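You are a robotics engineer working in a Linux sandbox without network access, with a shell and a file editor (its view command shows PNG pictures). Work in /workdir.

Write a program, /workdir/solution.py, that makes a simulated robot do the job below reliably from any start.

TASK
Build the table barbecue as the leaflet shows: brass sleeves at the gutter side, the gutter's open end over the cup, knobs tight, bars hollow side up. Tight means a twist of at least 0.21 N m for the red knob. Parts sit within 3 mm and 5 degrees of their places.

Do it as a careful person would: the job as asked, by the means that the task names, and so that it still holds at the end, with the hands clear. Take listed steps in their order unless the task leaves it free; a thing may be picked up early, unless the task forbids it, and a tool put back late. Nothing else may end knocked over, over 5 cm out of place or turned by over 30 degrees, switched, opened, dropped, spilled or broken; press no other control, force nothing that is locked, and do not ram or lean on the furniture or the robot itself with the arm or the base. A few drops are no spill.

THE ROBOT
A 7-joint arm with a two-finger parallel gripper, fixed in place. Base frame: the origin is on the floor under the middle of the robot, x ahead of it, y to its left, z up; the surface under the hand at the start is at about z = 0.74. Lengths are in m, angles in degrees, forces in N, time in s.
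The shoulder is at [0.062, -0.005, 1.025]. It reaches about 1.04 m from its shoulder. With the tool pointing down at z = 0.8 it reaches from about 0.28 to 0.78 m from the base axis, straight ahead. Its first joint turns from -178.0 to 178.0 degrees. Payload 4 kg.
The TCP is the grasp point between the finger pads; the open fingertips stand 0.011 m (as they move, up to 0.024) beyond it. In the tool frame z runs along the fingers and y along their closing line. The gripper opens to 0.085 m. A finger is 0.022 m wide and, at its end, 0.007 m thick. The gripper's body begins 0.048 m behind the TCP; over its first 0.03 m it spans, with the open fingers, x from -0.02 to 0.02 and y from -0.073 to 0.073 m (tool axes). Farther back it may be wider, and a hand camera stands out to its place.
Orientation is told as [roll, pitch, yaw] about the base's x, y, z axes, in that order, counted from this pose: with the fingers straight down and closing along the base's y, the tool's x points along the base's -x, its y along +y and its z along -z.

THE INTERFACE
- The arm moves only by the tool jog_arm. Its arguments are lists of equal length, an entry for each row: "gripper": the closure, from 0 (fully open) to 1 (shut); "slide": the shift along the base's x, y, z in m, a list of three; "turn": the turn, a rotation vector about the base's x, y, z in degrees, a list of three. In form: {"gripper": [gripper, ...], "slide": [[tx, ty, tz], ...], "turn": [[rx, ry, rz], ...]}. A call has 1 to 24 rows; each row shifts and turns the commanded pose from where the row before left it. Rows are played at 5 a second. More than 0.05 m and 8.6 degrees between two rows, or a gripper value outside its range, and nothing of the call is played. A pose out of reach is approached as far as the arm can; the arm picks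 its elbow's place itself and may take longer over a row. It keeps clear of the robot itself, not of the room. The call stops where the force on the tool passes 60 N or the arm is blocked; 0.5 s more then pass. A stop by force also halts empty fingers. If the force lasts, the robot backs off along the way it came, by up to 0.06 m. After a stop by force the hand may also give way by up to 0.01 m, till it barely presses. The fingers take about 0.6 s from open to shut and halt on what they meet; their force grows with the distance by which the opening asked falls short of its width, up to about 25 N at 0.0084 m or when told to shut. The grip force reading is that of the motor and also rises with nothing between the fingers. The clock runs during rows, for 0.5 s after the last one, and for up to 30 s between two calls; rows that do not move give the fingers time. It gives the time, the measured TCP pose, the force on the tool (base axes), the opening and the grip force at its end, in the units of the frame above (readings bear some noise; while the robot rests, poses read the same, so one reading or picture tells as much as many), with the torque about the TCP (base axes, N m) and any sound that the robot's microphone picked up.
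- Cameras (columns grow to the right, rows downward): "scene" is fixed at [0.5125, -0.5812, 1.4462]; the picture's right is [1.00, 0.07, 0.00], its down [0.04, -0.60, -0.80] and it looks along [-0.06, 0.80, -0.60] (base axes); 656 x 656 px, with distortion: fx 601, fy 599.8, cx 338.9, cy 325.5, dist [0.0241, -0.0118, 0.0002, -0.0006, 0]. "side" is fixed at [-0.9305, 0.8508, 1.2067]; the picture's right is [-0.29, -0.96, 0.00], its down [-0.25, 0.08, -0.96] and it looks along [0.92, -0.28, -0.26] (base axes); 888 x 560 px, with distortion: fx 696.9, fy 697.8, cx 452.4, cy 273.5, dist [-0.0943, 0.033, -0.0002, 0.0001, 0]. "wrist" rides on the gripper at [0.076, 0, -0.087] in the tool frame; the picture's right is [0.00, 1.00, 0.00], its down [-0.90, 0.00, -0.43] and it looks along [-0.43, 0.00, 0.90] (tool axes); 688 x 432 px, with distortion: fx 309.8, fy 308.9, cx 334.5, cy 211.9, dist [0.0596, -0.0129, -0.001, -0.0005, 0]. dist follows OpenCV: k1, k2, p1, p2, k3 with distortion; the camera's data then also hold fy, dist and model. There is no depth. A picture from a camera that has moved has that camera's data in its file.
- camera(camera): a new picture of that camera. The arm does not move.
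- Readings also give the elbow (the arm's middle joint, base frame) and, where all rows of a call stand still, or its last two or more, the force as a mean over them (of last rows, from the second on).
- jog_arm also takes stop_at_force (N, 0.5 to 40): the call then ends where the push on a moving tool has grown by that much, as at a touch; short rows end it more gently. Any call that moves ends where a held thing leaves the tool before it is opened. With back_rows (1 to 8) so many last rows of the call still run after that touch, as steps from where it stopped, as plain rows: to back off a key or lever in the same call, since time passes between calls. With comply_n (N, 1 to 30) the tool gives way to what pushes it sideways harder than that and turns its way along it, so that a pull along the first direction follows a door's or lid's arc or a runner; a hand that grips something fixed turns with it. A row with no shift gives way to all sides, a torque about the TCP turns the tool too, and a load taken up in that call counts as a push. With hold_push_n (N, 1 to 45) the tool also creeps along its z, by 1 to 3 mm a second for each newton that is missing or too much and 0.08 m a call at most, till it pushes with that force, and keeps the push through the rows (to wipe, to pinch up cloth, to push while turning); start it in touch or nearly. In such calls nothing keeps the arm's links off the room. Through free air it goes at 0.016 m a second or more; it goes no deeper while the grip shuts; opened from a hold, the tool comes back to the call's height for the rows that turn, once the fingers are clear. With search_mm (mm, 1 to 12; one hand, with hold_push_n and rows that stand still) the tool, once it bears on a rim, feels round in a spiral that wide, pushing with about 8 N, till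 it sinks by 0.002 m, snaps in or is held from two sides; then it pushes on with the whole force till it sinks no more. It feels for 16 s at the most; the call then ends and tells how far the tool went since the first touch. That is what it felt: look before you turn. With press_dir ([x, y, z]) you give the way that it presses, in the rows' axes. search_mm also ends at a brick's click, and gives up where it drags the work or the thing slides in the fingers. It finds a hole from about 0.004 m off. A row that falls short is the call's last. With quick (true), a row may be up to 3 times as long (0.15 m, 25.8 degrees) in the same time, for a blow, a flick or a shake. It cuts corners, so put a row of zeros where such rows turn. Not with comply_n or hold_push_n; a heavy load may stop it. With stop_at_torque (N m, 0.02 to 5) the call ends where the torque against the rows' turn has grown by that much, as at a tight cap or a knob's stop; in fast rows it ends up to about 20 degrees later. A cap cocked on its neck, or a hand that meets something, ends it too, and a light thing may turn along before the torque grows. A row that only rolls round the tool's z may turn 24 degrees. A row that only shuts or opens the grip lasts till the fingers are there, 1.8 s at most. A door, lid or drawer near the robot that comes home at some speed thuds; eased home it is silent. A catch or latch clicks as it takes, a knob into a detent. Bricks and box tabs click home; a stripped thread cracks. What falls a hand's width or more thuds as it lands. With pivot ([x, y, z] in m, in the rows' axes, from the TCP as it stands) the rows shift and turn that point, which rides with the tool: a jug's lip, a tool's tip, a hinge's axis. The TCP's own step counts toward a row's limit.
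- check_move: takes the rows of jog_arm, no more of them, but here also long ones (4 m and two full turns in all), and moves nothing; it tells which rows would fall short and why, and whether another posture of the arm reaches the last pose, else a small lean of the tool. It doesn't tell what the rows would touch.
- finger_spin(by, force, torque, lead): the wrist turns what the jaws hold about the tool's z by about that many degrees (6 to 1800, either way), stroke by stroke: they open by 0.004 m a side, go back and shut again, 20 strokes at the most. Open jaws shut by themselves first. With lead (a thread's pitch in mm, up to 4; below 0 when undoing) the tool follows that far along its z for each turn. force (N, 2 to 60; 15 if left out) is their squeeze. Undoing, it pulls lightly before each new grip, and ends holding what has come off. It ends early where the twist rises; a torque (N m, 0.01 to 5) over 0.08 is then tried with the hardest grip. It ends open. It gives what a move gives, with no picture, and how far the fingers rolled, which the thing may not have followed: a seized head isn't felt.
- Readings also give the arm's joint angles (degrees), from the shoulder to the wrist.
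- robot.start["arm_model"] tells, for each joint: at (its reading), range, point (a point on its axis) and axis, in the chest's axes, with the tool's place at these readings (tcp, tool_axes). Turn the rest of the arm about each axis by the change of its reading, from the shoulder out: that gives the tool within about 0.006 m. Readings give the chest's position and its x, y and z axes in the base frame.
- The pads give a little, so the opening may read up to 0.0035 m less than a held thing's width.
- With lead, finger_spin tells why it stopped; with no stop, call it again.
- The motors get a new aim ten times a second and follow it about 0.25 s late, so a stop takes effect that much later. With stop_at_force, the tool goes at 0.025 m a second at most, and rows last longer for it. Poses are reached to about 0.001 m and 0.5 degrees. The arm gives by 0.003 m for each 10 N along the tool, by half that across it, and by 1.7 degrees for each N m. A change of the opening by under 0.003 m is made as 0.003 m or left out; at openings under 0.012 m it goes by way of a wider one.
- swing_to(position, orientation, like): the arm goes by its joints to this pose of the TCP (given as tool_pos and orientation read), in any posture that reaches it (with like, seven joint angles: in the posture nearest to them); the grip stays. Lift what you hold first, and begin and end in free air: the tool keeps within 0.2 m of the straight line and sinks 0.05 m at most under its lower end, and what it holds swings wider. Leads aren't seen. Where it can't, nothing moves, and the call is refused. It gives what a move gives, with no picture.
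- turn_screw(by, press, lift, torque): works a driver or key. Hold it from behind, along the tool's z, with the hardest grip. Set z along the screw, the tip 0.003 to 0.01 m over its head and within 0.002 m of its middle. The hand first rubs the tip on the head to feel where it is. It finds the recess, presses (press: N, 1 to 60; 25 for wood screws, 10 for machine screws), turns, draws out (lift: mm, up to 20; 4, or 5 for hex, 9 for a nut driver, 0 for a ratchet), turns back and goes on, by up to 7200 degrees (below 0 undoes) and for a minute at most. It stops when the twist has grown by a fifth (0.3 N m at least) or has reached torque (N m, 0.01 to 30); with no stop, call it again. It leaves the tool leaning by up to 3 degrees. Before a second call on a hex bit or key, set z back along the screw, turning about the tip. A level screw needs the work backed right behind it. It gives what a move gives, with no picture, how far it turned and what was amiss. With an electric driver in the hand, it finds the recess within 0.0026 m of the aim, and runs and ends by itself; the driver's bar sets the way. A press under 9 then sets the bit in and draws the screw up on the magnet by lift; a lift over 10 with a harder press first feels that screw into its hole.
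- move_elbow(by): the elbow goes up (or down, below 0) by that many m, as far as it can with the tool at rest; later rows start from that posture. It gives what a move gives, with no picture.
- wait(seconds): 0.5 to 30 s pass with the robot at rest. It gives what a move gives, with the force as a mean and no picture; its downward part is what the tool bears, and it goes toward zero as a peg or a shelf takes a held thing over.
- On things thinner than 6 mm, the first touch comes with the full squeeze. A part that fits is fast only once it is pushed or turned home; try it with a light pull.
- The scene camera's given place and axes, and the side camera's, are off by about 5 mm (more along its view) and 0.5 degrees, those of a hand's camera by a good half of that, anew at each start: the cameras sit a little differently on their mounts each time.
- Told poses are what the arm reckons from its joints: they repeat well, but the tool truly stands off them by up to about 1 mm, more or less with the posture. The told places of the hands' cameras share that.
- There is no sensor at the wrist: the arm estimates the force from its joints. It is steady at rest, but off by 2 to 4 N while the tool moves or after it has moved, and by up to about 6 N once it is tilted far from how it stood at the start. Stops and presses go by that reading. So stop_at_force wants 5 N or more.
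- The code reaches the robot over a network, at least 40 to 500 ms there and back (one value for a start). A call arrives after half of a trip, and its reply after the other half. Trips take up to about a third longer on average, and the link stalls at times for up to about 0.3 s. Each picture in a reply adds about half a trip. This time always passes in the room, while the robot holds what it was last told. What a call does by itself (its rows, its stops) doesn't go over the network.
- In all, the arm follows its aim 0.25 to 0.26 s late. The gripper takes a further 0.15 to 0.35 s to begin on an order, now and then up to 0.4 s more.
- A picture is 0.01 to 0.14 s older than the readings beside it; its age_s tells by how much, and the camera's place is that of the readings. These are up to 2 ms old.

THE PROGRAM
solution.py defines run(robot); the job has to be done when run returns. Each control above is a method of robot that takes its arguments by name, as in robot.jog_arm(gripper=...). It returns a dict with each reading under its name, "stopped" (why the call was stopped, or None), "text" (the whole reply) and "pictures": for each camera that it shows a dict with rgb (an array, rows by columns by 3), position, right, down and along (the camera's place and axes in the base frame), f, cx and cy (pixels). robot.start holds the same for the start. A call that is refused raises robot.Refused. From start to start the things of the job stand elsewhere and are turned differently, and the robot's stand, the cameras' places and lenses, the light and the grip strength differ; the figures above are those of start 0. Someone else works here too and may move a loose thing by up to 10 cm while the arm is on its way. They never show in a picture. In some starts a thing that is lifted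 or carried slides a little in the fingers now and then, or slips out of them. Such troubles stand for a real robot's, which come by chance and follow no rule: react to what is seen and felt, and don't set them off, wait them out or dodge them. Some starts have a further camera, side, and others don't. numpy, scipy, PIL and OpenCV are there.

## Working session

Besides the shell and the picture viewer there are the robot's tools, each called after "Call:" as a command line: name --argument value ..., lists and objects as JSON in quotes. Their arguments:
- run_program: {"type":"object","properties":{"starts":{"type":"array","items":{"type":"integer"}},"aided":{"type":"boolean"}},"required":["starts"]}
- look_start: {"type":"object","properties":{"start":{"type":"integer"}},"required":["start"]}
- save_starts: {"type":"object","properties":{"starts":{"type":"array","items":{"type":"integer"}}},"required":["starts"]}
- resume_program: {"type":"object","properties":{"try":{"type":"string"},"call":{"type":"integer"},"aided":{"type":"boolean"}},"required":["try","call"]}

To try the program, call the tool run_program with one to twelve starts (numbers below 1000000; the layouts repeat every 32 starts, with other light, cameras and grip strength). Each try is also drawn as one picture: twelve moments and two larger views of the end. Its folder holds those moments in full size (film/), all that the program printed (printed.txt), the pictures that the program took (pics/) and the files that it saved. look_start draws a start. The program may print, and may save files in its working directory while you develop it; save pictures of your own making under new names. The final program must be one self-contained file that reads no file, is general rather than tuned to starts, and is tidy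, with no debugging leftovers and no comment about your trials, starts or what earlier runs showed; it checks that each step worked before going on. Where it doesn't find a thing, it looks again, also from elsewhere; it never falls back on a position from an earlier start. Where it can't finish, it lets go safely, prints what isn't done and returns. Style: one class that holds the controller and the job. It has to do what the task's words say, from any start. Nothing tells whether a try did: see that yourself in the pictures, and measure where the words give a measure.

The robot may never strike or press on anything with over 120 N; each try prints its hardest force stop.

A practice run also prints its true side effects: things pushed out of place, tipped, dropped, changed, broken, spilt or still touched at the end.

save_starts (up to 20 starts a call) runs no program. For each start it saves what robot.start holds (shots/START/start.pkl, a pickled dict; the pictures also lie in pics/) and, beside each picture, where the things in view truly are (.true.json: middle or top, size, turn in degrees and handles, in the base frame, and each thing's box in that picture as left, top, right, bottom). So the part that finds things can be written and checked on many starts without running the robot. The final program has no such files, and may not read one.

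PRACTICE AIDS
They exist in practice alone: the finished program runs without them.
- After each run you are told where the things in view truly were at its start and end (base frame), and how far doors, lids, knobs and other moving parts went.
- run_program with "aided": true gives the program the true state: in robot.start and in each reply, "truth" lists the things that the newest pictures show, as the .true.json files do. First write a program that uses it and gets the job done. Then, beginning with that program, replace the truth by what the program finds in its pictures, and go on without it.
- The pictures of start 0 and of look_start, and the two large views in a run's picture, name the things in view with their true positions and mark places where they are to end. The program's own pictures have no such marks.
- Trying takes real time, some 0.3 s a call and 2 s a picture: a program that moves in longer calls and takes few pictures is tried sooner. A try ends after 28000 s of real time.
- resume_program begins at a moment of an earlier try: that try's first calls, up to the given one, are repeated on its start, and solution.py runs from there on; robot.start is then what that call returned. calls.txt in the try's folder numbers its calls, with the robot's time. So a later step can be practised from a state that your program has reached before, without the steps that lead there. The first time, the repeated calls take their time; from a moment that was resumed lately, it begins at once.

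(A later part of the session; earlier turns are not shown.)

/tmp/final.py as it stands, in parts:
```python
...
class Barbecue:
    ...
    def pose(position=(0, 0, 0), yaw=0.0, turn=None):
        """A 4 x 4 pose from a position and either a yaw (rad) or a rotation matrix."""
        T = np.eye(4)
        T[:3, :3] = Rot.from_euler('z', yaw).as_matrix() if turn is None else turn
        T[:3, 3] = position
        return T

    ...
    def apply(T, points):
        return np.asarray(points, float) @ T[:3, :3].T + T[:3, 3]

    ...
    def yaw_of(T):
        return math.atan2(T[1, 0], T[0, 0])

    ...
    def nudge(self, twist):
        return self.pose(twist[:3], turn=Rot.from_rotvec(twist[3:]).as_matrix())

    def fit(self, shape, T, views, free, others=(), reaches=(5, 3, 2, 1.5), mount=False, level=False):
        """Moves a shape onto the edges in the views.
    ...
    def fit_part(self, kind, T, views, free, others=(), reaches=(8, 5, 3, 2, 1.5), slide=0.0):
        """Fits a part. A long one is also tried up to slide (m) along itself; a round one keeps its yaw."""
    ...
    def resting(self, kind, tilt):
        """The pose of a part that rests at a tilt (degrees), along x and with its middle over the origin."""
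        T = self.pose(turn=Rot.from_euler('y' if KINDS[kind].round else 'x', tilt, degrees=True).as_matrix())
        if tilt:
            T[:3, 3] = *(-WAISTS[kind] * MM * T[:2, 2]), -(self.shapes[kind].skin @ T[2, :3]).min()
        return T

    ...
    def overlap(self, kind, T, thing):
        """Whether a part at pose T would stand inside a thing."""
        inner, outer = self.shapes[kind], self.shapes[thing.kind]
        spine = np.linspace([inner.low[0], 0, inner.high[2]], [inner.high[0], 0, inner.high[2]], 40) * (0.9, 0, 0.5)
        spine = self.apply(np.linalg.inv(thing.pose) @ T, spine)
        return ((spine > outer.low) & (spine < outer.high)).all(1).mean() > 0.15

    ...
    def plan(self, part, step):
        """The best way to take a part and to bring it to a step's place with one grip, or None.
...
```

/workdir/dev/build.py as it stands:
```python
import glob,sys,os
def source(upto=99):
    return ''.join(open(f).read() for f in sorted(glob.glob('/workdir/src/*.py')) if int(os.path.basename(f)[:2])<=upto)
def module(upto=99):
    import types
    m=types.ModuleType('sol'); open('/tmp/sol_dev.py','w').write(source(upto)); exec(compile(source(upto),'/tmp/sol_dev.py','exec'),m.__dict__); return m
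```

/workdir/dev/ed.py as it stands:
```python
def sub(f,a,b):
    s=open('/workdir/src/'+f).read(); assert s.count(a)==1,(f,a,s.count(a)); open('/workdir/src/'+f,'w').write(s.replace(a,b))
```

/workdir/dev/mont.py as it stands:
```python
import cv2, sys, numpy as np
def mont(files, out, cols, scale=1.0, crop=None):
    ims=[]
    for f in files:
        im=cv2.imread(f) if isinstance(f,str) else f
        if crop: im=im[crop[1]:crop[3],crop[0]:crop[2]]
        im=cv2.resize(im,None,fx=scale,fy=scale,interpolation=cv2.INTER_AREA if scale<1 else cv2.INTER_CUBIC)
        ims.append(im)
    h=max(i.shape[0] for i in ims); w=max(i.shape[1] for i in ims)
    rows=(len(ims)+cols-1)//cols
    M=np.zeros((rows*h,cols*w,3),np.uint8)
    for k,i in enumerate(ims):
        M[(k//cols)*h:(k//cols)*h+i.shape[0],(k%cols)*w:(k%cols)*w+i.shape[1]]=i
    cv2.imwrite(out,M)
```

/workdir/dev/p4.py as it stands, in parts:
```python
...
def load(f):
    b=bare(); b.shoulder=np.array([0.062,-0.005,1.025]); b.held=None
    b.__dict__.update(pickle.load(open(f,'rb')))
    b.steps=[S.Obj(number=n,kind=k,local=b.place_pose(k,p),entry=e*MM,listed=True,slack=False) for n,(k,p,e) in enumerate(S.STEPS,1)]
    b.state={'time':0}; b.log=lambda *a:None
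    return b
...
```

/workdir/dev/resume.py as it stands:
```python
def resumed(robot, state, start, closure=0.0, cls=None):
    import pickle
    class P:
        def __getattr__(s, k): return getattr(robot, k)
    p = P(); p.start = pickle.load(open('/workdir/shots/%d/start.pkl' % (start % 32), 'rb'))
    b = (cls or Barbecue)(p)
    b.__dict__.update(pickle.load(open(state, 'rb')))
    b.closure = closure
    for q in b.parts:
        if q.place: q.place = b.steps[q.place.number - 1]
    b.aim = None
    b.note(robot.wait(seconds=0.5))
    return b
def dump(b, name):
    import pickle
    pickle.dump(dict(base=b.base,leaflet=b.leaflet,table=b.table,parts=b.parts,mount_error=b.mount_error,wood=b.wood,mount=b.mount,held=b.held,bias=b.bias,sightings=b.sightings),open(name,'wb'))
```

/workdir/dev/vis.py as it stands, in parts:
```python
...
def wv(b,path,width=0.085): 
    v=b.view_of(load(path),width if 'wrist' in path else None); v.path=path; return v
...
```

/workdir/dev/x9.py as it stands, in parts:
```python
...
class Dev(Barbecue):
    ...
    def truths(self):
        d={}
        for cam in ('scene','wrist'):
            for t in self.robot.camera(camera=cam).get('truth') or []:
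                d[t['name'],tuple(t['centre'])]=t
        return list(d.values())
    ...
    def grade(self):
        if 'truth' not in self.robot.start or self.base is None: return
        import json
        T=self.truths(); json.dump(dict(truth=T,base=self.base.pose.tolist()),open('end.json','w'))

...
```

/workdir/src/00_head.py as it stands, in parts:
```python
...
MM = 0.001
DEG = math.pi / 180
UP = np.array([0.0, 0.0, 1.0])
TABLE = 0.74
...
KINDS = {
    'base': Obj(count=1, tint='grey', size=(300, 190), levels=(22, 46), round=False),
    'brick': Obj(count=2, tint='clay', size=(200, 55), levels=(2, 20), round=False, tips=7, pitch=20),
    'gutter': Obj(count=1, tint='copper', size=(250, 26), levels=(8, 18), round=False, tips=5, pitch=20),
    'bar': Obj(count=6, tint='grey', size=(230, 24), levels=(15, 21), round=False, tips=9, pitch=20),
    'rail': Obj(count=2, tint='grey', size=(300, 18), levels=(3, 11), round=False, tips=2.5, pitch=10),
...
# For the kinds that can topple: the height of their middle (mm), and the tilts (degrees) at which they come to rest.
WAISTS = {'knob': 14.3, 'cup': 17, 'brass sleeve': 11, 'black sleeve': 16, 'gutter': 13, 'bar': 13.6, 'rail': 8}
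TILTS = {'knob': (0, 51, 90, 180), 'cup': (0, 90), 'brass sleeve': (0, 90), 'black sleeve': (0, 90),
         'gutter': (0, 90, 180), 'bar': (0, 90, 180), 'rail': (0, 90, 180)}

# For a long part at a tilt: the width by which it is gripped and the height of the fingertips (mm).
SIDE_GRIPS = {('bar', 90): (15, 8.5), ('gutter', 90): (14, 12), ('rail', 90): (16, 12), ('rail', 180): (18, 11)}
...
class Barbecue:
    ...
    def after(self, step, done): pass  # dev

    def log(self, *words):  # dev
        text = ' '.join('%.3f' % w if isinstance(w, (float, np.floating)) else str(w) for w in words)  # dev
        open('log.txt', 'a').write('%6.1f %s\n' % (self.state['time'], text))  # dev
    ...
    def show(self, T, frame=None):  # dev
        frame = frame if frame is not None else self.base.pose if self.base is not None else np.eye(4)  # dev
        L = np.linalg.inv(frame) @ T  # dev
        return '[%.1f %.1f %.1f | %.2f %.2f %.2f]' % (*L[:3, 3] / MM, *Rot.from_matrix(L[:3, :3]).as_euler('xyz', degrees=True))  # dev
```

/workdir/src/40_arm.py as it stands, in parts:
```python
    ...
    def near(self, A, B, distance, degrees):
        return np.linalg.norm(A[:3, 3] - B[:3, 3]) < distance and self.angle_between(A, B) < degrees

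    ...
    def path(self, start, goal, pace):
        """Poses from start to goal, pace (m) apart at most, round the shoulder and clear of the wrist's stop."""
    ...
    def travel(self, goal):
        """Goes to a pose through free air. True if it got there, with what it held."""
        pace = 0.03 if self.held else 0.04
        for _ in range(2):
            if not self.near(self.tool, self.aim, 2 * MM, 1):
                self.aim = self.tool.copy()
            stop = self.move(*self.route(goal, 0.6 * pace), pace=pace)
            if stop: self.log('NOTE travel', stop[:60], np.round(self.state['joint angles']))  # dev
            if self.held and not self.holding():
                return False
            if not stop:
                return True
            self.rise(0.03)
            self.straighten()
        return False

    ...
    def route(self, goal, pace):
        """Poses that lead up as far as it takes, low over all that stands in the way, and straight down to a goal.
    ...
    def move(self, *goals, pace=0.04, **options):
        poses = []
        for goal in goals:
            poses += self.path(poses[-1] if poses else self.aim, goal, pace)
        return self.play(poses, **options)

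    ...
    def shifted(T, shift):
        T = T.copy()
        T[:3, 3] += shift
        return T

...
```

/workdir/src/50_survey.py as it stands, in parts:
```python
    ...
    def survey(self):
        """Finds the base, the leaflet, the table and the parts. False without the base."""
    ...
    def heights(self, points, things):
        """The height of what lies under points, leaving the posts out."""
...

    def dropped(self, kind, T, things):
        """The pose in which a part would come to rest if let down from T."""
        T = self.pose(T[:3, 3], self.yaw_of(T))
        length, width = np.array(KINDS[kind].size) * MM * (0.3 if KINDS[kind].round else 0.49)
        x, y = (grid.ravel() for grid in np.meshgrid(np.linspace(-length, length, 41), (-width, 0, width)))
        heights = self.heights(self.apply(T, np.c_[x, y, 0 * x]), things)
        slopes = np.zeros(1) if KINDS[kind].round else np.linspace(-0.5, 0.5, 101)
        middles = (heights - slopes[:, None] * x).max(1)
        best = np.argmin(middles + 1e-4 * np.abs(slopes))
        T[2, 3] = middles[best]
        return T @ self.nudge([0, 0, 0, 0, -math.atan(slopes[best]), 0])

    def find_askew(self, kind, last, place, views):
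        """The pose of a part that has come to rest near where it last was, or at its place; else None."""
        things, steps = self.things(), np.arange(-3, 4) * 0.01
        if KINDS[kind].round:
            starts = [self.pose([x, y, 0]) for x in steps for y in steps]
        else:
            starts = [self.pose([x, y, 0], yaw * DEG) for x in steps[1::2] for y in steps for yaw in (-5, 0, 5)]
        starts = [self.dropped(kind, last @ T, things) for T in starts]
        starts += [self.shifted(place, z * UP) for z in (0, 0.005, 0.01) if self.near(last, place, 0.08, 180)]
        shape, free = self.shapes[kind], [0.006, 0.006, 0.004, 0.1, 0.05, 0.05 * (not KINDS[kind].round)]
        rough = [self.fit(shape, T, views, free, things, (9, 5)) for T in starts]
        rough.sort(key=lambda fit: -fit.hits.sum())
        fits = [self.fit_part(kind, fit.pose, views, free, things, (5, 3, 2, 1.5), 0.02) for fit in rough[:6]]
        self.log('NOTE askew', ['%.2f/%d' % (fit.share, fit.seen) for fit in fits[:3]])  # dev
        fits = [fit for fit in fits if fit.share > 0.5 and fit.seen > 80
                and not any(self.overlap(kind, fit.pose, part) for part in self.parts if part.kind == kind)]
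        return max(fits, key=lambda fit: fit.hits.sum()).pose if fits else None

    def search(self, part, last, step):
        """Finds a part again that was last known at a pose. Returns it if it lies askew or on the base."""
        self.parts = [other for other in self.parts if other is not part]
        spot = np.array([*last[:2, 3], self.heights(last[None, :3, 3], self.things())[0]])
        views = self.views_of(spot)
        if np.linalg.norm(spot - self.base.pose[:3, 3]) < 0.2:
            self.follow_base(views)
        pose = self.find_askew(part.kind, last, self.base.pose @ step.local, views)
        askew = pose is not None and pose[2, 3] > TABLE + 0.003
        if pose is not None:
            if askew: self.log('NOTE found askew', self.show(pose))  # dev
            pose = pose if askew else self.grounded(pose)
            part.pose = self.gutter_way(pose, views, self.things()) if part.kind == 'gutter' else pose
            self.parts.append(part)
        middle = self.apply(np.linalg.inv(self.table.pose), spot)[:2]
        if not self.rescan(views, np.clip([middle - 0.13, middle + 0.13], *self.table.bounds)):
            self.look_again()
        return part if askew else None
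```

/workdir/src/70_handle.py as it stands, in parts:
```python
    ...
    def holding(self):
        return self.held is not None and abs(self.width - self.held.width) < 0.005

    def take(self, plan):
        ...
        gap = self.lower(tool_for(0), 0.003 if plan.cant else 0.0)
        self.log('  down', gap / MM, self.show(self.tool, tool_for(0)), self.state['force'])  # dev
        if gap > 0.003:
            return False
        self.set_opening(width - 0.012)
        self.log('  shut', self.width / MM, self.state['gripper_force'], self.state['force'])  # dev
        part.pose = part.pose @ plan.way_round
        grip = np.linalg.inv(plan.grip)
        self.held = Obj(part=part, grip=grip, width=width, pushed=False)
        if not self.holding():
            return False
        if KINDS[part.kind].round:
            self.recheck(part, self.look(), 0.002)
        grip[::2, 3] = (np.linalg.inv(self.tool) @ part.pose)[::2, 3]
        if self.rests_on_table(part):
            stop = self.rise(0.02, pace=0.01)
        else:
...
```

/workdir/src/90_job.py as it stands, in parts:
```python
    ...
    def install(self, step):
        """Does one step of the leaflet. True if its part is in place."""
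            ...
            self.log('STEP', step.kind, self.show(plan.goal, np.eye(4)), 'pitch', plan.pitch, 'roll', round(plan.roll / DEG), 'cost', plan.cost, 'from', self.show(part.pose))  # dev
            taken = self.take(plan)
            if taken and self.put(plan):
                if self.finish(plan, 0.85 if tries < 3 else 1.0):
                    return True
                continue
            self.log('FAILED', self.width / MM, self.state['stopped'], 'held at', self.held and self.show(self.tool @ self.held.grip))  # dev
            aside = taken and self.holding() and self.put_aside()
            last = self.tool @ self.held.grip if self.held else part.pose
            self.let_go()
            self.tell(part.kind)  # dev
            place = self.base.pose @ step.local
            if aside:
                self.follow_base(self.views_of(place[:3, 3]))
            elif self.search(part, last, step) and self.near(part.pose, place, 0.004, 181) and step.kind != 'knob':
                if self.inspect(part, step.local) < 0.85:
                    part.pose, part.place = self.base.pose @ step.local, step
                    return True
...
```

```bash
cd /workdir; cat dev/grade.py dev/bars.py; python dev/grade.py 031_start97 031_start98 031_start99 031_start100 031_start101 031_start102 031_start103 031_start104 031_start105 031_start106 031_start108 2>&1 | cut -c1-220 | head -60
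```

```text
import sys,json,numpy as np,os
NAMES={'firebrick':'brick','fat cup':'cup','fat gutter':'gutter','notched rail':'rail','short brass sleeve':'brass','long black sleeve':'black','grill bar':'bar'}
WANT={'brick':[(0,40.4,35.3),(0,-40.4,35.3)],'cup':[(131.6,-120,26)],'gutter':[(0,-116,60)],'brass':[(x,-80,61) for x in(-135,135)],'black':[(x,80,66) for x in(-135,135)],'rail':[(0,80,90),(0,-80,80)],'bar':[(x,0,90.3) for x in range(-100,101,40)]}
for d in sys.argv[1:]:
    f='/workdir/runs/%s/end.json'%d
    if not os.path.exists(f): print(d,'no end'); continue
    j=json.load(open(f)); B=np.linalg.inv(np.array(j['base'])); rows=[]
    for t in j['truth']:
        k=NAMES.get(t['name'])
        if not k: print('?',t); continue
        p=(B@np.r_[t['centre'],1])[:3]*1000; w=np.array(min(WANT[k],key=lambda w:np.linalg.norm(p-w)),float); rows.append((k,p,w,t))
    ref=[(p,w) for k,p,w,t in rows if k in('brass','black','rail') and np.linalg.norm(p-w)<6]
    if len(ref)>2:
        A=np.vstack([[[1,0,-w[1]],[0,1,w[0]]] for p,w in ref]); y=np.concatenate([(p-w)[:2] for p,w in ref]); s=np.linalg.lstsq(A,y,rcond=None)[0]
    else: s=np.zeros(3)
    out=[]
    for k,p,w,t in sorted(rows,key=lambda r:(r[0],r[2][0])):
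        e=p-w-[s[0]-s[2]*w[1],s[1]+s[2]*w[0],0]
        if np.linalg.norm(e)>1.6 or t['tilt']>(5 if k=='bar' else 2): out.append('%s(%.1f,%.1f,%.1f|%s)'%(k,*e,t['tilt']))
    print(d,len(rows),'base off %.1f %.1f'%tuple(s[:2]),' '.join(out))
import sys,json,numpy as np,re
for d in sys.argv[1:]:
    j=json.load(open('/workdir/runs/%s/end.json'%d)); B=np.linalg.inv(np.array(j['base']))
    P=lambda n:[(B@np.r_[t['centre'],1])[:3]*1000 for t in j['truth'] if n in t['name']]
    ref=P('sleeve'); W=[np.array([np.sign(p[0])*135,np.sign(p[1])*80]) for p in ref]
    A=np.vstack([[[1,0,-w[1]],[0,1,w[0]]] for w in W]); y=np.concatenate([p[:2]-w for p,w in zip(ref,W)]); s=np.linalg.lstsq(A,y,rcond=None)[0]
    c=lambda p:p[:2]-[s[0]-s[2]*p[1],s[1]+s[2]*p[0]]
    bars=sorted(P('bar'),key=lambda p:p[0])
    L=open('/workdir/runs/%s/log.txt'%d).read().split('STEP ')[1:]; seen={}
    for blk in L:
        if blk.startswith('bar'):
            x=round(float(blk.split('[')[1].split()[0])); yaw=float(blk.split('|')[1].split(']')[0].split()[2]); m=re.findall(r'placed \S+ \S+ \[(\S+)',blk)
            if m: seen[x]='%s%s'%(m[0],'' if yaw>0 else '*')
    print(d[-7:],'bars y',[round(c(p)[1],1) for p in bars if p[2]>60],'seen',list(seen.values()),'gutter',(c(P('gutter')[0])-[0,-116]).round(1),'cup',(c(P('cup')[0])-[131.6,-120]).round(1),'bricks',[(c(p)-[0,np.sign(p[1])*40.4]).round(1).tolist() for p in P('brick')])
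031_start97 16 base off -1.1 0.1 
031_start98 16 base off -0.3 -1.3 
031_start99 16 base off 1.3 -0.3 bar(-0.5,-2.0,-0.3|4) bar(-0.3,1.6,0.7|4) brick(-1.0,-1.3,-0.3|0) brick(-1.9,0.3,-0.3|0)
031_start100 16 base off -0.2 0.5 brick(-1.7,0.1,-0.3|0) gutter(1.9,-1.1,0.0|0)
031_start101 16 base off -0.0 -0.9 bar(-0.5,1.7,0.7|4)
031_start102 16 base off -1.6 -1.9 bar(0.1,1.8,0.7|4)
031_start103 16 base off 0.7 -0.0 bar(-0.6,-1.6,-0.3|4) bar(-0.3,-2.2,-0.3|4) brick(1.0,-2.0,-0.3|0)
031_start104 16 base off 0.1 0.0 brick(-1.7,0.3,-0.3|0)
031_start105 16 base off -0.1 -1.8 
031_start106 16 base off -0.4 0.1 brick(1.2,1.2,-0.3|0)
031_start108 16 base off -0.4 0.9 bar(-0.4,-1.6,-0.3|4)
```

```bash
cd /workdir; for s in 97 98 99 100 101 102 103 104 105 106 108; do echo "== $s"; grep -E "^ *[0-9.]+ +(twist|tight)" runs/031_start$s/log.txt | awk '{if($2=="twist") printf "%s ", $3; else printf "[%s] | ", $3} END {print ""}'; done; grep -n "arm near" runs/031_start102/*.txt | cut -c1-300; sed -n '/^1800/,/^1850/p' runs/031_start102/log.txt | head; grep -B6 -A8 "arm near" runs/031_start102/log.txt | cut -c1-200
```

```text
== 97
0.46 0.32 0.34 [True] | 0.55 0.40 0.47 [True] | 0.55 0.54 0.28 [True] | 0.49 0.49 0.47 [True] | 
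== 98
0.37 0.35 [True] | 0.38 0.44 [True] | 0.47 0.34 [True] | 0.46 0.34 [True] | 
== 99
0.47 0.31 0.20 0.41 0.56 [True] | 0.67 0.49 0.74 [True] | 0.40 0.44 0.50 [True] | 0.75 0.38 0.40 [True] | 
== 100
0.42 0.43 [True] | 0.33 0.50 0.41 [True] | 0.36 0.32 [True] | 0.44 0.43 [True] | 
== 101
0.40 0.41 [True] | 0.37 0.43 [True] | 0.47 0.54 [True] | 0.45 0.55 0.54 [True] | 
== 102
0.42 0.58 0.27 0.41 [True] | 0.39 0.40 0.56 [True] | 0.36 0.36 0.36 [True] | 0.45 0.51 0.60 [True] | 
== 103
0.67 0.68 [True] | 0.82 0.68 [True] | 0.40 0.50 0.58 [True] | 0.62 0.34 0.52 [True] | 
== 104
0.85 0.57 0.64 [True] | 0.50 0.59 [True] | 0.43 0.42 0.47 [True] | 0.40 0.55 0.37 [True] | 
== 105
0.52 0.70 0.34 [True] | 0.43 0.39 0.41 [True] | 0.41 0.53 0.57 0.42 0.32 [True] | 0.44 0.32 0.53 [True] | 
== 106
0.40 0.62 0.57 0.50 [True] | 0.20 0.49 0.56 [True] | 0.25 0.52 0.46 0.51 [True] | 0.21 0.40 0.61 0.48 0.60 [True] | 
== 108
0.41 0.37 [True] | 0.26 0.54 [True] | 0.27 0.32 [True] | 0.31 0.51 [True] | 
runs/031_start102/log.txt:463:1832.1 NOTE travel stopped in row 14: the arm was blocked (arm near the robot's [ 97.  30.   3.  99.  22.  40. -67.]
1821.0   over [0.3 0.5 12.3 | -0.09 0.17 0.11] [1.1, 1.6, -4.4]
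1823.2   set 0.298 [0.3 -0.2 0.3 | -0.08 -0.02 0.11] [1.2, 1.1, 0.4] stopped in row 5: the force on the tool changed by as much as was asked; the commanded pose now lies on the row's line, as far alon
1827.6   base 0.618 690 [-0.4 -0.5 -1.1 | -0.00 0.01 0.01]
1827.6   placed 0.930 938 [-0.3 -0.6 -0.2 | -0.18 0.63 -0.32] 11.079
1827.6 DONE 14 True [ 69.  28.  -1.  93.  16.  39. -36.]
1827.6 STEP bar [-60.0 0.0 79.3 | 0.00 -3.58 90.00] pitch 20 roll 0 cost 0.555 from [-263.6 -165.6 -0.0 | -0.00 -0.00 89.48]
1832.1 NOTE travel stopped in row 14: the arm was blocked (arm near the robot's [ 97.  30.   3.  99.  22.  40. -67.]
1835.2   recheck 0.910 950 [0.4 0.1 -0.0 | -0.00 -0.00 -0.06] 13.397
1837.7   recheck 0.930 784 [-0.1 -0.7 0.0 | -0.00 -0.00 0.03] 0.000
1844.1   down 0.438 [0.3 -0.4 -0.3 | 0.01 -0.10 -0.31] [-0.4, 0.3, -0.7]
1845.4   shut 24.200 39.000 [-0.2, -0.4, 0.3]
1846.6   lifted None 24.200 [0.0, 0.3, -3.7] [0.08, 0.16, 0.06]
1852.4   held 0.836 670 [-0.3 -0.4 1.1 | 0.07 -0.03 -0.39] px 2.264 0.000
1852.4   base 0.729 537 [-0.1 -0.6 -0.6 | -0.01 0.00 -0.02]
1854.5   held 0.837 670 [-0.2 -0.4 1.1 | 0.11 -0.14 -0.37] px 2.106 0.000
```

```bash
cd /workdir; sed -n '/^def run/,$p' dev/x12.py; sed -n '/^class/,/^def run/p' dev/x12.py | tail -40; cat dev/mk.py; cat dev/p4.py; ls dev; grep -h "found askew" runs/*/log.txt | wc -l; grep "found askew" runs/*/log.txt | cut -c1-150 | tail -40
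```

```text
def run(robot):
    b=Drop(robot)
    try: b.run()
    except Exception:
        import traceback; b.log('NOTE CRASH',traceback.format_exc()); print(traceback.format_exc()[-600:])
    b.grade()
class Dev(Barbecue):
    NAMES={'firebrick':'brick','fat cup':'cup','fat gutter':'gutter','notched rail':'rail','short brass sleeve':'brass sleeve','long black sleeve':'black sleeve','grill bar':'bar'}
    def truths(self):
        d={}
        for cam in ('scene','wrist'):
            for t in self.robot.camera(camera=cam).get('truth') or []:
                d[t['name'],tuple(t['centre'])]=t
        return list(d.values())
    def tell(self,kind):
        if 'truth' not in self.robot.start: return
        B=np.linalg.inv(self.base.pose)
        self.log('NOTE truth',[(self.apply(B,t['centre'])/MM).round().astype(int).tolist()+[t['tilt']] for t in self.truths() if self.NAMES.get(t['name'],'knob')==kind and not any(p.kind==kind and np.linalg.norm(p.pose[:2,3]-t['centre'][:2])<0.003 and not t['tilt']>6 for p in self.parts)])
    def after(self,step,done):
        k=step.number-1
        self.log('DONE',k,done,np.round(self.state['joint angles'])); dump(self,'state%d.pkl'%k)
    def grade(self):
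        if 'truth' not in self.robot.start or self.base is None: return
        import json
        T=self.truths(); json.dump(dict(truth=T,base=self.base.pose.tolist()),open('end.json','w'))


class Drop(Dev):
    todo=None
    def bring(self,plan):
        if self.todo is None:
            self.rng=rng=np.random.default_rng(int(abs(self.base.pose[0,3])*1e6))
            self.todo=set(rng.choice([3,5,6,7,8],1))|set(rng.choice([11,12,13,14],2,replace=False))|set(rng.choice([1,2,4,9,10,15,16,17,18,19,20],1))
        if not(plan.step.listed and plan.step.number in self.todo): return super().bring(plan)
        self.todo.discard(plan.step.number)
        goal=self.within_reach(self.tool_at(plan,self.base.pose,plan.step.entry+0.02)); poses=[]
        for g in self.route(goal,0.018): poses+=self.path(poses[-1] if poses else self.aim,g,0.03)
        k=min(int(self.rng.integers(1,13)),len(poses)-4); chain=[self.aim]+poses[:k+4]; st=list(zip(chain,chain[1:])); self.aim=chain[-1]
        self.note(self.robot.jog_arm(gripper=[self.closure]*k+[self.closure-0.22]*(len(st)-k),slide=[(b[:3,3]-a[:3,3]).tolist() for a,b in st],turn=[Rot.from_matrix(b[:3,:3]@a[:3,:3].T).as_rotvec(degrees=True).tolist() for a,b in st]))
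        self.closure-=0.22
        self.log('NOTE dropped',k,len(poses),self.show(chain[min(k+2,len(chain)-1)]@self.held.grip)[:20])
        return None

def run(robot):
import sys; sys.path.insert(0,'/workdir/dev')
import build
open('/workdir/solution.py','w').write(build.source(98)+'\n'+open('/workdir/dev/resume.py').read()+open(sys.argv[1]).read())
from vis import *
import pickle, time, sys
def load(f):
    b=bare(); b.shoulder=np.array([0.062,-0.005,1.025]); b.held=None
    b.__dict__.update(pickle.load(open(f,'rb')))
    b.steps=[S.Obj(number=n,kind=k,local=b.place_pose(k,p),entry=e*MM,listed=True,slack=False) for n,(k,p,e) in enumerate(S.STEPS,1)]
    b.state={'time':0}; b.log=lambda *a:None
    return b
if __name__=='__main__':
    b=load('/workdir/runs/023_start11/state7.pkl')
    for p in b.parts:
        if p.kind=='black sleeve' and not p.place: print(b.show(p.pose), b.tilt_of(p.kind,p.pose), np.linalg.norm((p.pose[:3,3]-b.shoulder)[:2]))
    for i in range(4):
        t=time.time(); q=b.choose(b.steps[7]); print('%.1fs'%(time.time()-t), q and (q.cost, q.grip is None, getattr(q,'pitch',0), getattr(q,'tilt',None), q.grip is not None and (q.width,q.step.listed)))
        if not q: break
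        if q.grip is None: q.part.pose=q.end
        elif q.step.listed: break
        else: q.part.pose=b.base.pose@q.goal
        print(b.show(q.part.pose))
a1.py
arm0.py
bars.py
bp.py
build.py
c1.py
c2.py
c3.py
c4.py
cond.py
e1.py
ed.py
final.py
g1.py
g2.py
g3.py
geo.py
grade.py
h1.py
h2.py
k1.py
k2.py
k3.py
k4.py
k5.py
k6.py
k7.py
k8.py
k9.py
leaf.py
mk.py
mont.py
p1.py
p2.py
p3.py
p4.py
p5.py
pfit.py
pk.py
reach.py
resume.py
t1.py
t2.py
t3.py
t4.py
t5.py
t6.py
tab.py
vis.py
x1.py
x10.py
x11.py
x12.py
x13.py
x14.py
x2.py
x3.py
x4.py
x5.py
x6.py
x7.py
x8.py
x9.py
6
runs/017_start9/log.txt: 153.6 NOTE found askew [377.3 -139.9 -2.5 | 2.65 -1.36 94.47]
runs/017_start9/log.txt: 178.8 NOTE found askew [377.6 -121.2 -0.4 | -3.38 -0.22 94.41]
runs/022_start15/log.txt: 129.4 NOTE found askew [112.0 -19.8 43.0 | -1.32 9.41 142.28]
runs/023_start23/log.txt:2290.1 NOTE found askew [-342.4 -123.2 13.7 | -0.48 6.87 97.38]
runs/031_start96/log.txt: 389.2 NOTE found askew [102.8 61.7 48.0 | -2.13 -0.32 167.00]
runs/031_start97/log.txt: 306.0 NOTE found askew [0.6 -114.9 51.1 | -0.27 0.61 -0.37]
```

```bash
cd /workdir; cp -r src src_v31; cat dev/resume.py; cat dev/ed.py; cat dev/vis.py | head -60; python - <<'E'
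import json
j=json.load(open('/workdir/runs/031_start96/end.json'))
for t in j['truth']:
    if 'rail' in t['name']: print(t)
E
nproc; free -g | head -2
```

```text
def resumed(robot, state, start, closure=0.0, cls=None):
    import pickle
    class P:
        def __getattr__(s, k): return getattr(robot, k)
    p = P(); p.start = pickle.load(open('/workdir/shots/%d/start.pkl' % (start % 32), 'rb'))
    b = (cls or Barbecue)(p)
    b.__dict__.update(pickle.load(open(state, 'rb')))
    b.closure = closure
    for q in b.parts:
        if q.place: q.place = b.steps[q.place.number - 1]
    b.aim = None
    b.note(robot.wait(seconds=0.5))
    return b
def dump(b, name):
    import pickle
    pickle.dump(dict(base=b.base,leaflet=b.leaflet,table=b.table,parts=b.parts,mount_error=b.mount_error,wood=b.wood,mount=b.mount,held=b.held,bias=b.bias,sightings=b.sightings),open(name,'wb'))
def sub(f,a,b):
    s=open('/workdir/src/'+f).read(); assert s.count(a)==1,(f,a,s.count(a)); open('/workdir/src/'+f,'w').write(s.replace(a,b))
import sys; sys.path.insert(0,'/workdir/dev')
from geo import *
from mont import mont
import build
S=build.module(); MM=1e-3; DEG=np.pi/180
def bare():
    b=S.Barbecue.__new__(S.Barbecue); b.hands={}; b.wood={}; b.base=b.leaflet=b.table=None; b.parts=[]; b.log=lambda *w: print(*['%.2f'%x if isinstance(x,(float,np.floating)) else x for x in w]); b.mount_error=np.eye(4)
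    c,s=0.90255,0.43058
    b.mount=b.pose([0.0756,0.0005,-0.0865],turn=np.array([[0,1,0],[-c,0,-s],[-s,0,c]]).T)
    b.make_shapes(); return b
def wv(b,path,width=0.085): 
    v=b.view_of(load(path),width if 'wrist' in path else None); v.path=path; return v
def draw(b,v,items,scale=2,crop=None,others=(),rot=True):
    im=cv2.resize(cv2.imread(v.path),None,fx=scale,fy=scale,interpolation=cv2.INTER_CUBIC)
    im=(255*(im/255.)**0.8).astype(np.uint8)
    for shape,T in items:
        e=b.match_edges(b.visible_edges(v,shape,T,others),1.5)
        for uv,w,o in zip(e.uv,e.weight,e.offset):
            col=(0,255,0) if w>0.3 and abs(o)<1 else (255,0,255)
            cv2.circle(im,tuple(np.round(((uv+.5)*scale-.5)*16).astype(int).tolist()),14,col,-1,cv2.LINE_AA,4)
    if crop is not None: im=im[int(crop[1]*scale):int(crop[3]*scale),int(crop[0]*scale):int(crop[2]*scale)]
    return cv2.rotate(im,cv2.ROTATE_180) if rot and v.tool is not None else im
def lines_report(b,shape,T,views,reach=3,others=(),minn=8):
    acc={}
    for v in views:
        e=b.match_edges(b.visible_edges(v,shape,T,others),reach)
        if not len(e.uv): continue
        sl=b.edge_slopes(e,b.apply(T,e.local))@T[:3,:3]
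        for i in np.unique(e.lines):
            k=(e.lines==i)&(e.weight>0.3)
            if k.any(): acc.setdefault(i,[]).append((sl[k],e.offset[k],e.weight[k]))
    for i,L in sorted(acc.items()):
        if i<0: continue
        J,r,w=[np.concatenate(x) for x in zip(*L)]
        if len(r)<minn: continue
        p=shape.points[shape.lines==i]; t=shape.tangents[shape.lines==i]; J=J*MM
        ring=np.abs(t@t[0]).min()<0.9
        x=np.zeros(3)
        for it in range(10):
            ww=w/(1+((r-J@x)/0.6)**2); x=np.linalg.solve(J.T@(J*ww[:,None])+np.eye(3)*0.5,J.T@(ww*r))
        sd=np.sqrt(np.diag(np.linalg.inv(J.T@(J*ww[:,None])+np.eye(3)*0.5)))
        m=p.mean(0)/MM
        print('%3d'%i,'ring' if ring else 'xyz'[np.abs(t[0]).argmax()],np.round(m,1),'->',' '.join('%.1f'%a if s<0.5 else '-' for a,s in zip(m+x,sd)),'n',len(r),'r %.2f'%np.median(np.abs(r-J@x)))
def around(b,v,P,r):
    uv=b.project(v,np.array([P]))[0]; return [max(0,int(uv[0]-r)),max(0,int(uv[1]-r)),int(uv[0]+r),int(uv[1]+r)]
def ortho(b,v,T,x0,x1,y0,y1,z,s=0.25,axis=2):
    X,Y=np.meshgrid(np.arange(x0,x1,s),np.arange(y1,y0,-s))
    P=np.insert(np.stack([X,Y],-1),axis,z,axis=2)*MM
    uv=b.project(v,b.apply(T,P))
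    im=b.sample(cv2.imread(v.path),uv,cv2.INTER_LANCZOS4)
    im=(255*(im/255.)**0.7).astype(np.uint8)
    for x in range(int(np.ceil(x0/10))*10,int(x1),10):
        u=int(round((x-x0)/s)); cv2.line(im,(u,0),(u,8),(0,255,255)); cv2.putText(im,str(x),(u-10,20),0,0.35,(0,255,255))
        for y in range(int(np.ceil(y0/10))*10,int(y1),10): cv2.circle(im,(u,int(round((y1-y)/s))),1,(0,255,255),-1)
    for y in range(int(np.ceil(y0/10))*10,int(y1),10):
        u=int(round((y1-y)/s)); cv2.putText(im,str(y),(2,u+4),0,0.35,(0,255,255))
    return im
f5=sorted(glob.glob('/workdir/runs/005_start0/pics/*wrist.png')); f4=sorted(glob.glob('/workdir/runs/004_start0/pics/*wrist.png'))
f8=sorted(glob.glob('/workdir/runs/008_start0/pics/*wrist.png'))
{'name': 'notched rail', 'centre': [0.552, 0.552, 0.83], 'size': [0.3, 0.018, 0.016], 'yaw': -45.0, 'tilt': 0, 'foot_top_z': [0.822, 0.838]}
{'name': 'notched rail', 'centre': [0.564, 0.507, 0.796], 'size': [0.3, 0.018, 0.016], 'yaw': 125.0, 'tilt': 85, 'foot_top_z': [0.784, 0.808]}
2
               total        used        free      shared  buff/cache   available
Mem:               3           0           3           0           0           3
```

```bash
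cd /workdir; python - <<'E'
import sys; sys.path.insert(0,'dev')
from ed import sub
s=open('src/50_survey.py').read()
a=s.index('    def dropped('); b=s.index('    def search(')
new='''    def dropped(self, kind, T, roll, things):
        """The pose in which a part would come to rest if let down from T, rolled about its length by roll (degrees)."""
        level, rolled = self.pose(T[:3, 3], self.yaw_of(T)), self.resting(kind, roll)
        points = self.apply(rolled, self.shapes[kind].skin[::3]) * ((0.6, 0.6, 1) if KINDS[kind].round else 1)
        lifts = self.heights(self.apply(level, points), things) - points[:, 2]
        slopes = np.zeros(1) if KINDS[kind].round else np.linspace(-0.5, 0.5, 101)
        middles = (lifts - slopes[:, None] * points[:, 0]).max(1)
        best = np.argmin(middles + 1e-4 * np.abs(slopes))
        level[2, 3] = middles[best]
        return level @ self.nudge([0, 0, 0, 0, -math.atan(slopes[best]), 0]) @ rolled

    def fit_askew(self, kind, starts, views):
        """The best of the fits of a part from a number of poses, or None."""
        things = self.things()
        shape, free = self.shapes[kind], [0.006, 0.006, 0.004, 0.1, 0.05, 0.05 * (not KINDS[kind].round)]
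        rough = sorted((self.fit(shape, T, views, free, things, (9, 5)) for T in starts), key=lambda fit: fit.hits.sum())
        fits = [self.fit_part(kind, fit.pose, views, free, things, (5, 3, 2, 1.5), 0.05) for fit in rough[-5:]]
        self.log('NOTE askew', ['%.2f/%d' % (fit.share, fit.seen) for fit in fits[::-1][:3]], self.show(fits[-1].pose))  # dev
        return max((fit for fit in fits if fit.share > 0.5 and fit.seen > 80
                    and not any(self.overlap(kind, fit.pose, part) for part in self.parts if part.kind == kind)),
                   key=lambda fit: fit.hits.sum(), default=None)

    def find_askew(self, kind, last, place, views):
        """The pose of a part that has come to rest near where it last was, or at its place; else None."""
        things, steps = self.things(), np.arange(-3, 4) * 0.01
        if KINDS[kind].round:
            spots = [last @ self.pose([x, y, 0]) for x in steps for y in steps]
        else:
            spots = [last @ self.pose([x, y, 0], yaw * DEG) for x in steps[1::2] for y in steps for yaw in (-7, 0, 7)]
        starts = [self.shifted(place, z * UP) for z in (0, 0.005, 0.01) if self.near(last, place, 0.08, 180)]
        fits = [self.fit_askew(kind, starts + [self.dropped(kind, T, 0, things) for T in spots], views)]
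        if not (fits[0] and fits[0].share > 0.75) and self.heights(last[None, :3, 3], things)[0] > TABLE:
            fits += [self.fit_askew(kind, [self.dropped(kind, T, roll, things) for T in spots], views)
                     for roll in ROLLS.get(kind, ())]
        best = max(filter(None, fits), key=lambda fit: fit.share, default=None)
        return best and best.pose

'''
open('src/50_survey.py','w').write(s[:a]+new+s[b:])
sub('00_head.py',"WAISTS = {'knob': 14.3, 'cup': 17, 'brass sleeve': 11, 'black sleeve': 16, 'gutter': 13, 'bar': 13.6, 'rail': 8}\n","WAISTS = {'knob': 14.3, 'cup': 17, 'brass sleeve': 11, 'black sleeve': 16,\n          'gutter': 13, 'bar': 13.6, 'rail': 8, 'brick': 11}\n")
sub('00_head.py',"# For a long part at a tilt:","# How far (degrees) a long part that has fallen on the barbecue may lie rolled over.\nROLLS = {'brick': (-15, 15), 'gutter': (-90, 90), 'rail': (-90, 90, 180), 'bar': (-45, 45, -90, 90, 180)}\n\n# For a long part at a tilt:")
sub('40_arm.py',"""            stop = self.move(*self.route(goal, 0.6 * pace), pace=pace)
""","""            way = self.route(goal, 0.6 * pace)
            stop = self.move(*way, pace=pace)
""")
sub('40_arm.py',"""            if self.held and not self.holding():
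                return False
            if not stop:""","""            if self.held and not self.holding():
                # The arm stops about two rows after the part has left the fingers.
                reached = np.argmin([np.linalg.norm((T - self.tool)[:3, 3]) for T in way])
                self.held.lost_at = way[max(reached - 2, 0)]
                return False
            if not stop:""")
sub('70_handle.py',"width=width, pushed=False)","width=width, pushed=False, lost_at=None)")
sub('90_job.py',"""            last = self.tool @ self.held.grip if self.held else part.pose
""","""            last = part.pose
            if self.held:
                last = (self.tool if self.held.lost_at is None else self.held.lost_at) @ self.held.grip
""")
E
cat > dev/x15.py <<'E'
import warnings; warnings.simplefilter("ignore")
E
sed -n '/^class Dev/,/^def run/p' dev/x9.py | head -n -1 >> dev/x15.py
cat >> dev/x15.py <<'E'
class Arm:
    """opens the fingers once on the way, over the base"""
    def __init__(s,robot): s.r=robot; s.b=None; s.armed=None
    def __getattr__(s,k): return getattr(s.r,k)
    def jog_arm(s,**a):
        b=s.b
        if s.armed is not None and b.held:
            p=np.array(b.state['tool_pos'])+np.cumsum(a['slide'],0); g=(b.tool@b.held.grip-b.tool)[:3,3]
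            L=b.apply(np.linalg.inv(b.base.pose),p+g)
            d=np.linalg.norm(L[:,:2]-s.goal,axis=1); k=np.nonzero(d<s.armed)[0]
            if len(k):
                k=max(int(k[0])-1,0); s.armed=None; n=min(k+4,24)
                z=[[0,0,0]]*4
                r=s.r.jog_arm(gripper=[b.closure]*k+[b.closure-0.22]*(n-k),slide=(a['slide']+z)[:n],turn=(a['turn']+z)[:n])
                r=dict(r); r['stopped']='the held thing left the tool (test)'; b.closure-=0.22
                return r
        return s.r.jog_arm(**a)
class Drop(Dev):
    n=0
    def bring(self,plan):
        st=plan.step
        if st.listed and st.number in self.todo:
            self.todo.discard(st.number); self.robot.goal=st.local[:2,3]
            self.robot.armed=self.rng.uniform(0.01,{'brick':.16,'gutter':.06,'rail':.17,'bar':.2}[st.kind]); self.log('NOTE drop within',self.robot.armed)
        r=super().bring(plan); self.robot.armed=None
        return r
    def find_askew(self,kind,last,place,views):
        import pickle
        self.n+=1; dump(self,'ask%d_state.pkl'%self.n); self.log('NOTE ask',self.n,self.show(last))
        T=[t for t in self.truths() if self.NAMES.get(t['name'])==kind] if 'truth' in self.robot.start else []
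        V=[dict(rgb=v.raw,**v.meta) for v in views]
        pickle.dump(dict(kind=kind,last=last,place=place,views=V,widths=[v.width for v in views],truth=T),open('ask%d.pkl'%self.n,'wb'))
        return super().find_askew(kind,last,place,views)
    def view_of(self,picture,width=None):
        v=super().view_of(picture,width); v.raw=np.array(picture['rgb']); v.meta={k:x for k,x in picture.items() if k!='rgb'}; return v
    def build(self):
        if not self.survey(): return
        self.rng=rng=np.random.default_rng(int(abs(self.base.pose[0,3])*1e6))
        self.todo=self.choose_drops(rng)
        for step in self.steps:
            if step.kind=='knob': continue
            if any(p.place is step for p in self.parts): continue
            done=self.install(step); self.after(step,done)
            if not done and step.kind in('rail','brass sleeve','black sleeve','bar'): return
    def choose_drops(self,rng): return set(rng.choice([1,2,4],1))|set(rng.choice([9,10],1))|set(rng.choice([15,16,17,18,19,20],3,replace=False))

def run(robot):
    a=Arm(robot); b=Drop(a); a.b=b
    try: b.run()
    except Exception:
        import traceback; b.log('NOTE CRASH',traceback.format_exc()); print(traceback.format_exc()[-600:])
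    b.grade()
E
python dev/final.py -l; python dev/mk.py dev/x15.py; python -c "import solution"
cat > dev/q1.py <<'E'
from p4 import *
b=load('/workdir/runs/031_start96/state7.pkl'); b.log=lambda *a: print(*a)
P='/workdir/runs/031_start96/pics/'
b.parts=[p for p in b.parts if not(p.kind=='rail' and abs((np.linalg.inv(b.base.pose)@p.pose)[0,3]-.4529)<.01)]
def L(x,y,z,yaw): return b.base.pose@b.pose(np.array([x,y,z])*MM,yaw*DEG)
for ks,last in (((296,298,300),L(102.8,63,132,162.2)),((336,338,341),L(-.5,79.3,78.6,180))):
    views=[wv(b,P+'%d_wrist.png'%k) for k in ks]
    t=time.time(); T=b.find_askew('rail',last,L(0,80,82,0),views); print(time.time()-t, T is not None and b.show(T))
E
cd dev; python q1.py
```

```text
unused attrs set()
1802 lines 1 long
        rough = sorted((self.fit(shape, T, views, free, things, (9, 5)) for T in starts), key=lambda fit: fit.hits.sum())
NOTE askew ['0.88/1463', '0.88/1463', '0.70/1490'] [141.8 52.6 47.7 | -1.95 -0.13 167.00]
13.440899133682251 [141.8 52.6 47.7 | -1.95 -0.13 167.00]
NOTE askew ['0.28/1119', '0.37/1387', '0.33/1256'] [-72.1 112.6 10.3 | -7.70 -0.90 -179.75]
NOTE askew ['0.73/1045', '0.35/835', '0.83/1121'] [2.2 73.1 55.3 | -88.58 0.82 169.99]
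NOTE askew ['0.42/797', '0.43/842', '0.62/1040'] [-42.8 103.0 14.8 | 82.37 -0.73 -179.75]
NOTE askew ['0.63/956', '0.49/676', '0.50/678'] [40.3 57.6 64.9 | -178.91 0.50 169.98]
43.77130961418152 [41.7 66.1 55.8 | -88.49 0.67 169.98]
```

```bash
cd /workdir; python - <<'E'
import sys; sys.path.insert(0,'dev')
from ed import sub
sub('50_survey.py',"""        rough = sorted((self.fit(shape, T, views, free, things, (9, 5)) for T in starts), key=lambda fit: fit.hits.sum())
        fits = [self.fit_part(kind, fit.pose, views, free, things, (5, 3, 2, 1.5), 0.05) for fit in rough[-5:]]
        self.log('NOTE askew', ['%.2f/%d' % (fit.share, fit.seen) for fit in fits[::-1][:3]], self.show(fits[-1].pose))  # dev
""","""        rough = [self.fit(shape, T, views, free, things, (9, 5)) for T in starts]
        rough.sort(key=lambda fit: -fit.hits.sum())
        fits = [self.fit_part(kind, fit.pose, views, free, things, (5, 3, 2, 1.5), 0.05) for fit in rough[:5]]
        self.log('NOTE askew', ['%.2f/%d' % (fit.share, fit.seen) for fit in fits], self.show(max(fits, key=lambda f: f.share).pose))  # dev
""")
E
python dev/mk.py dev/x15.py; python -c "import solution"
```

```text
(no output)
```

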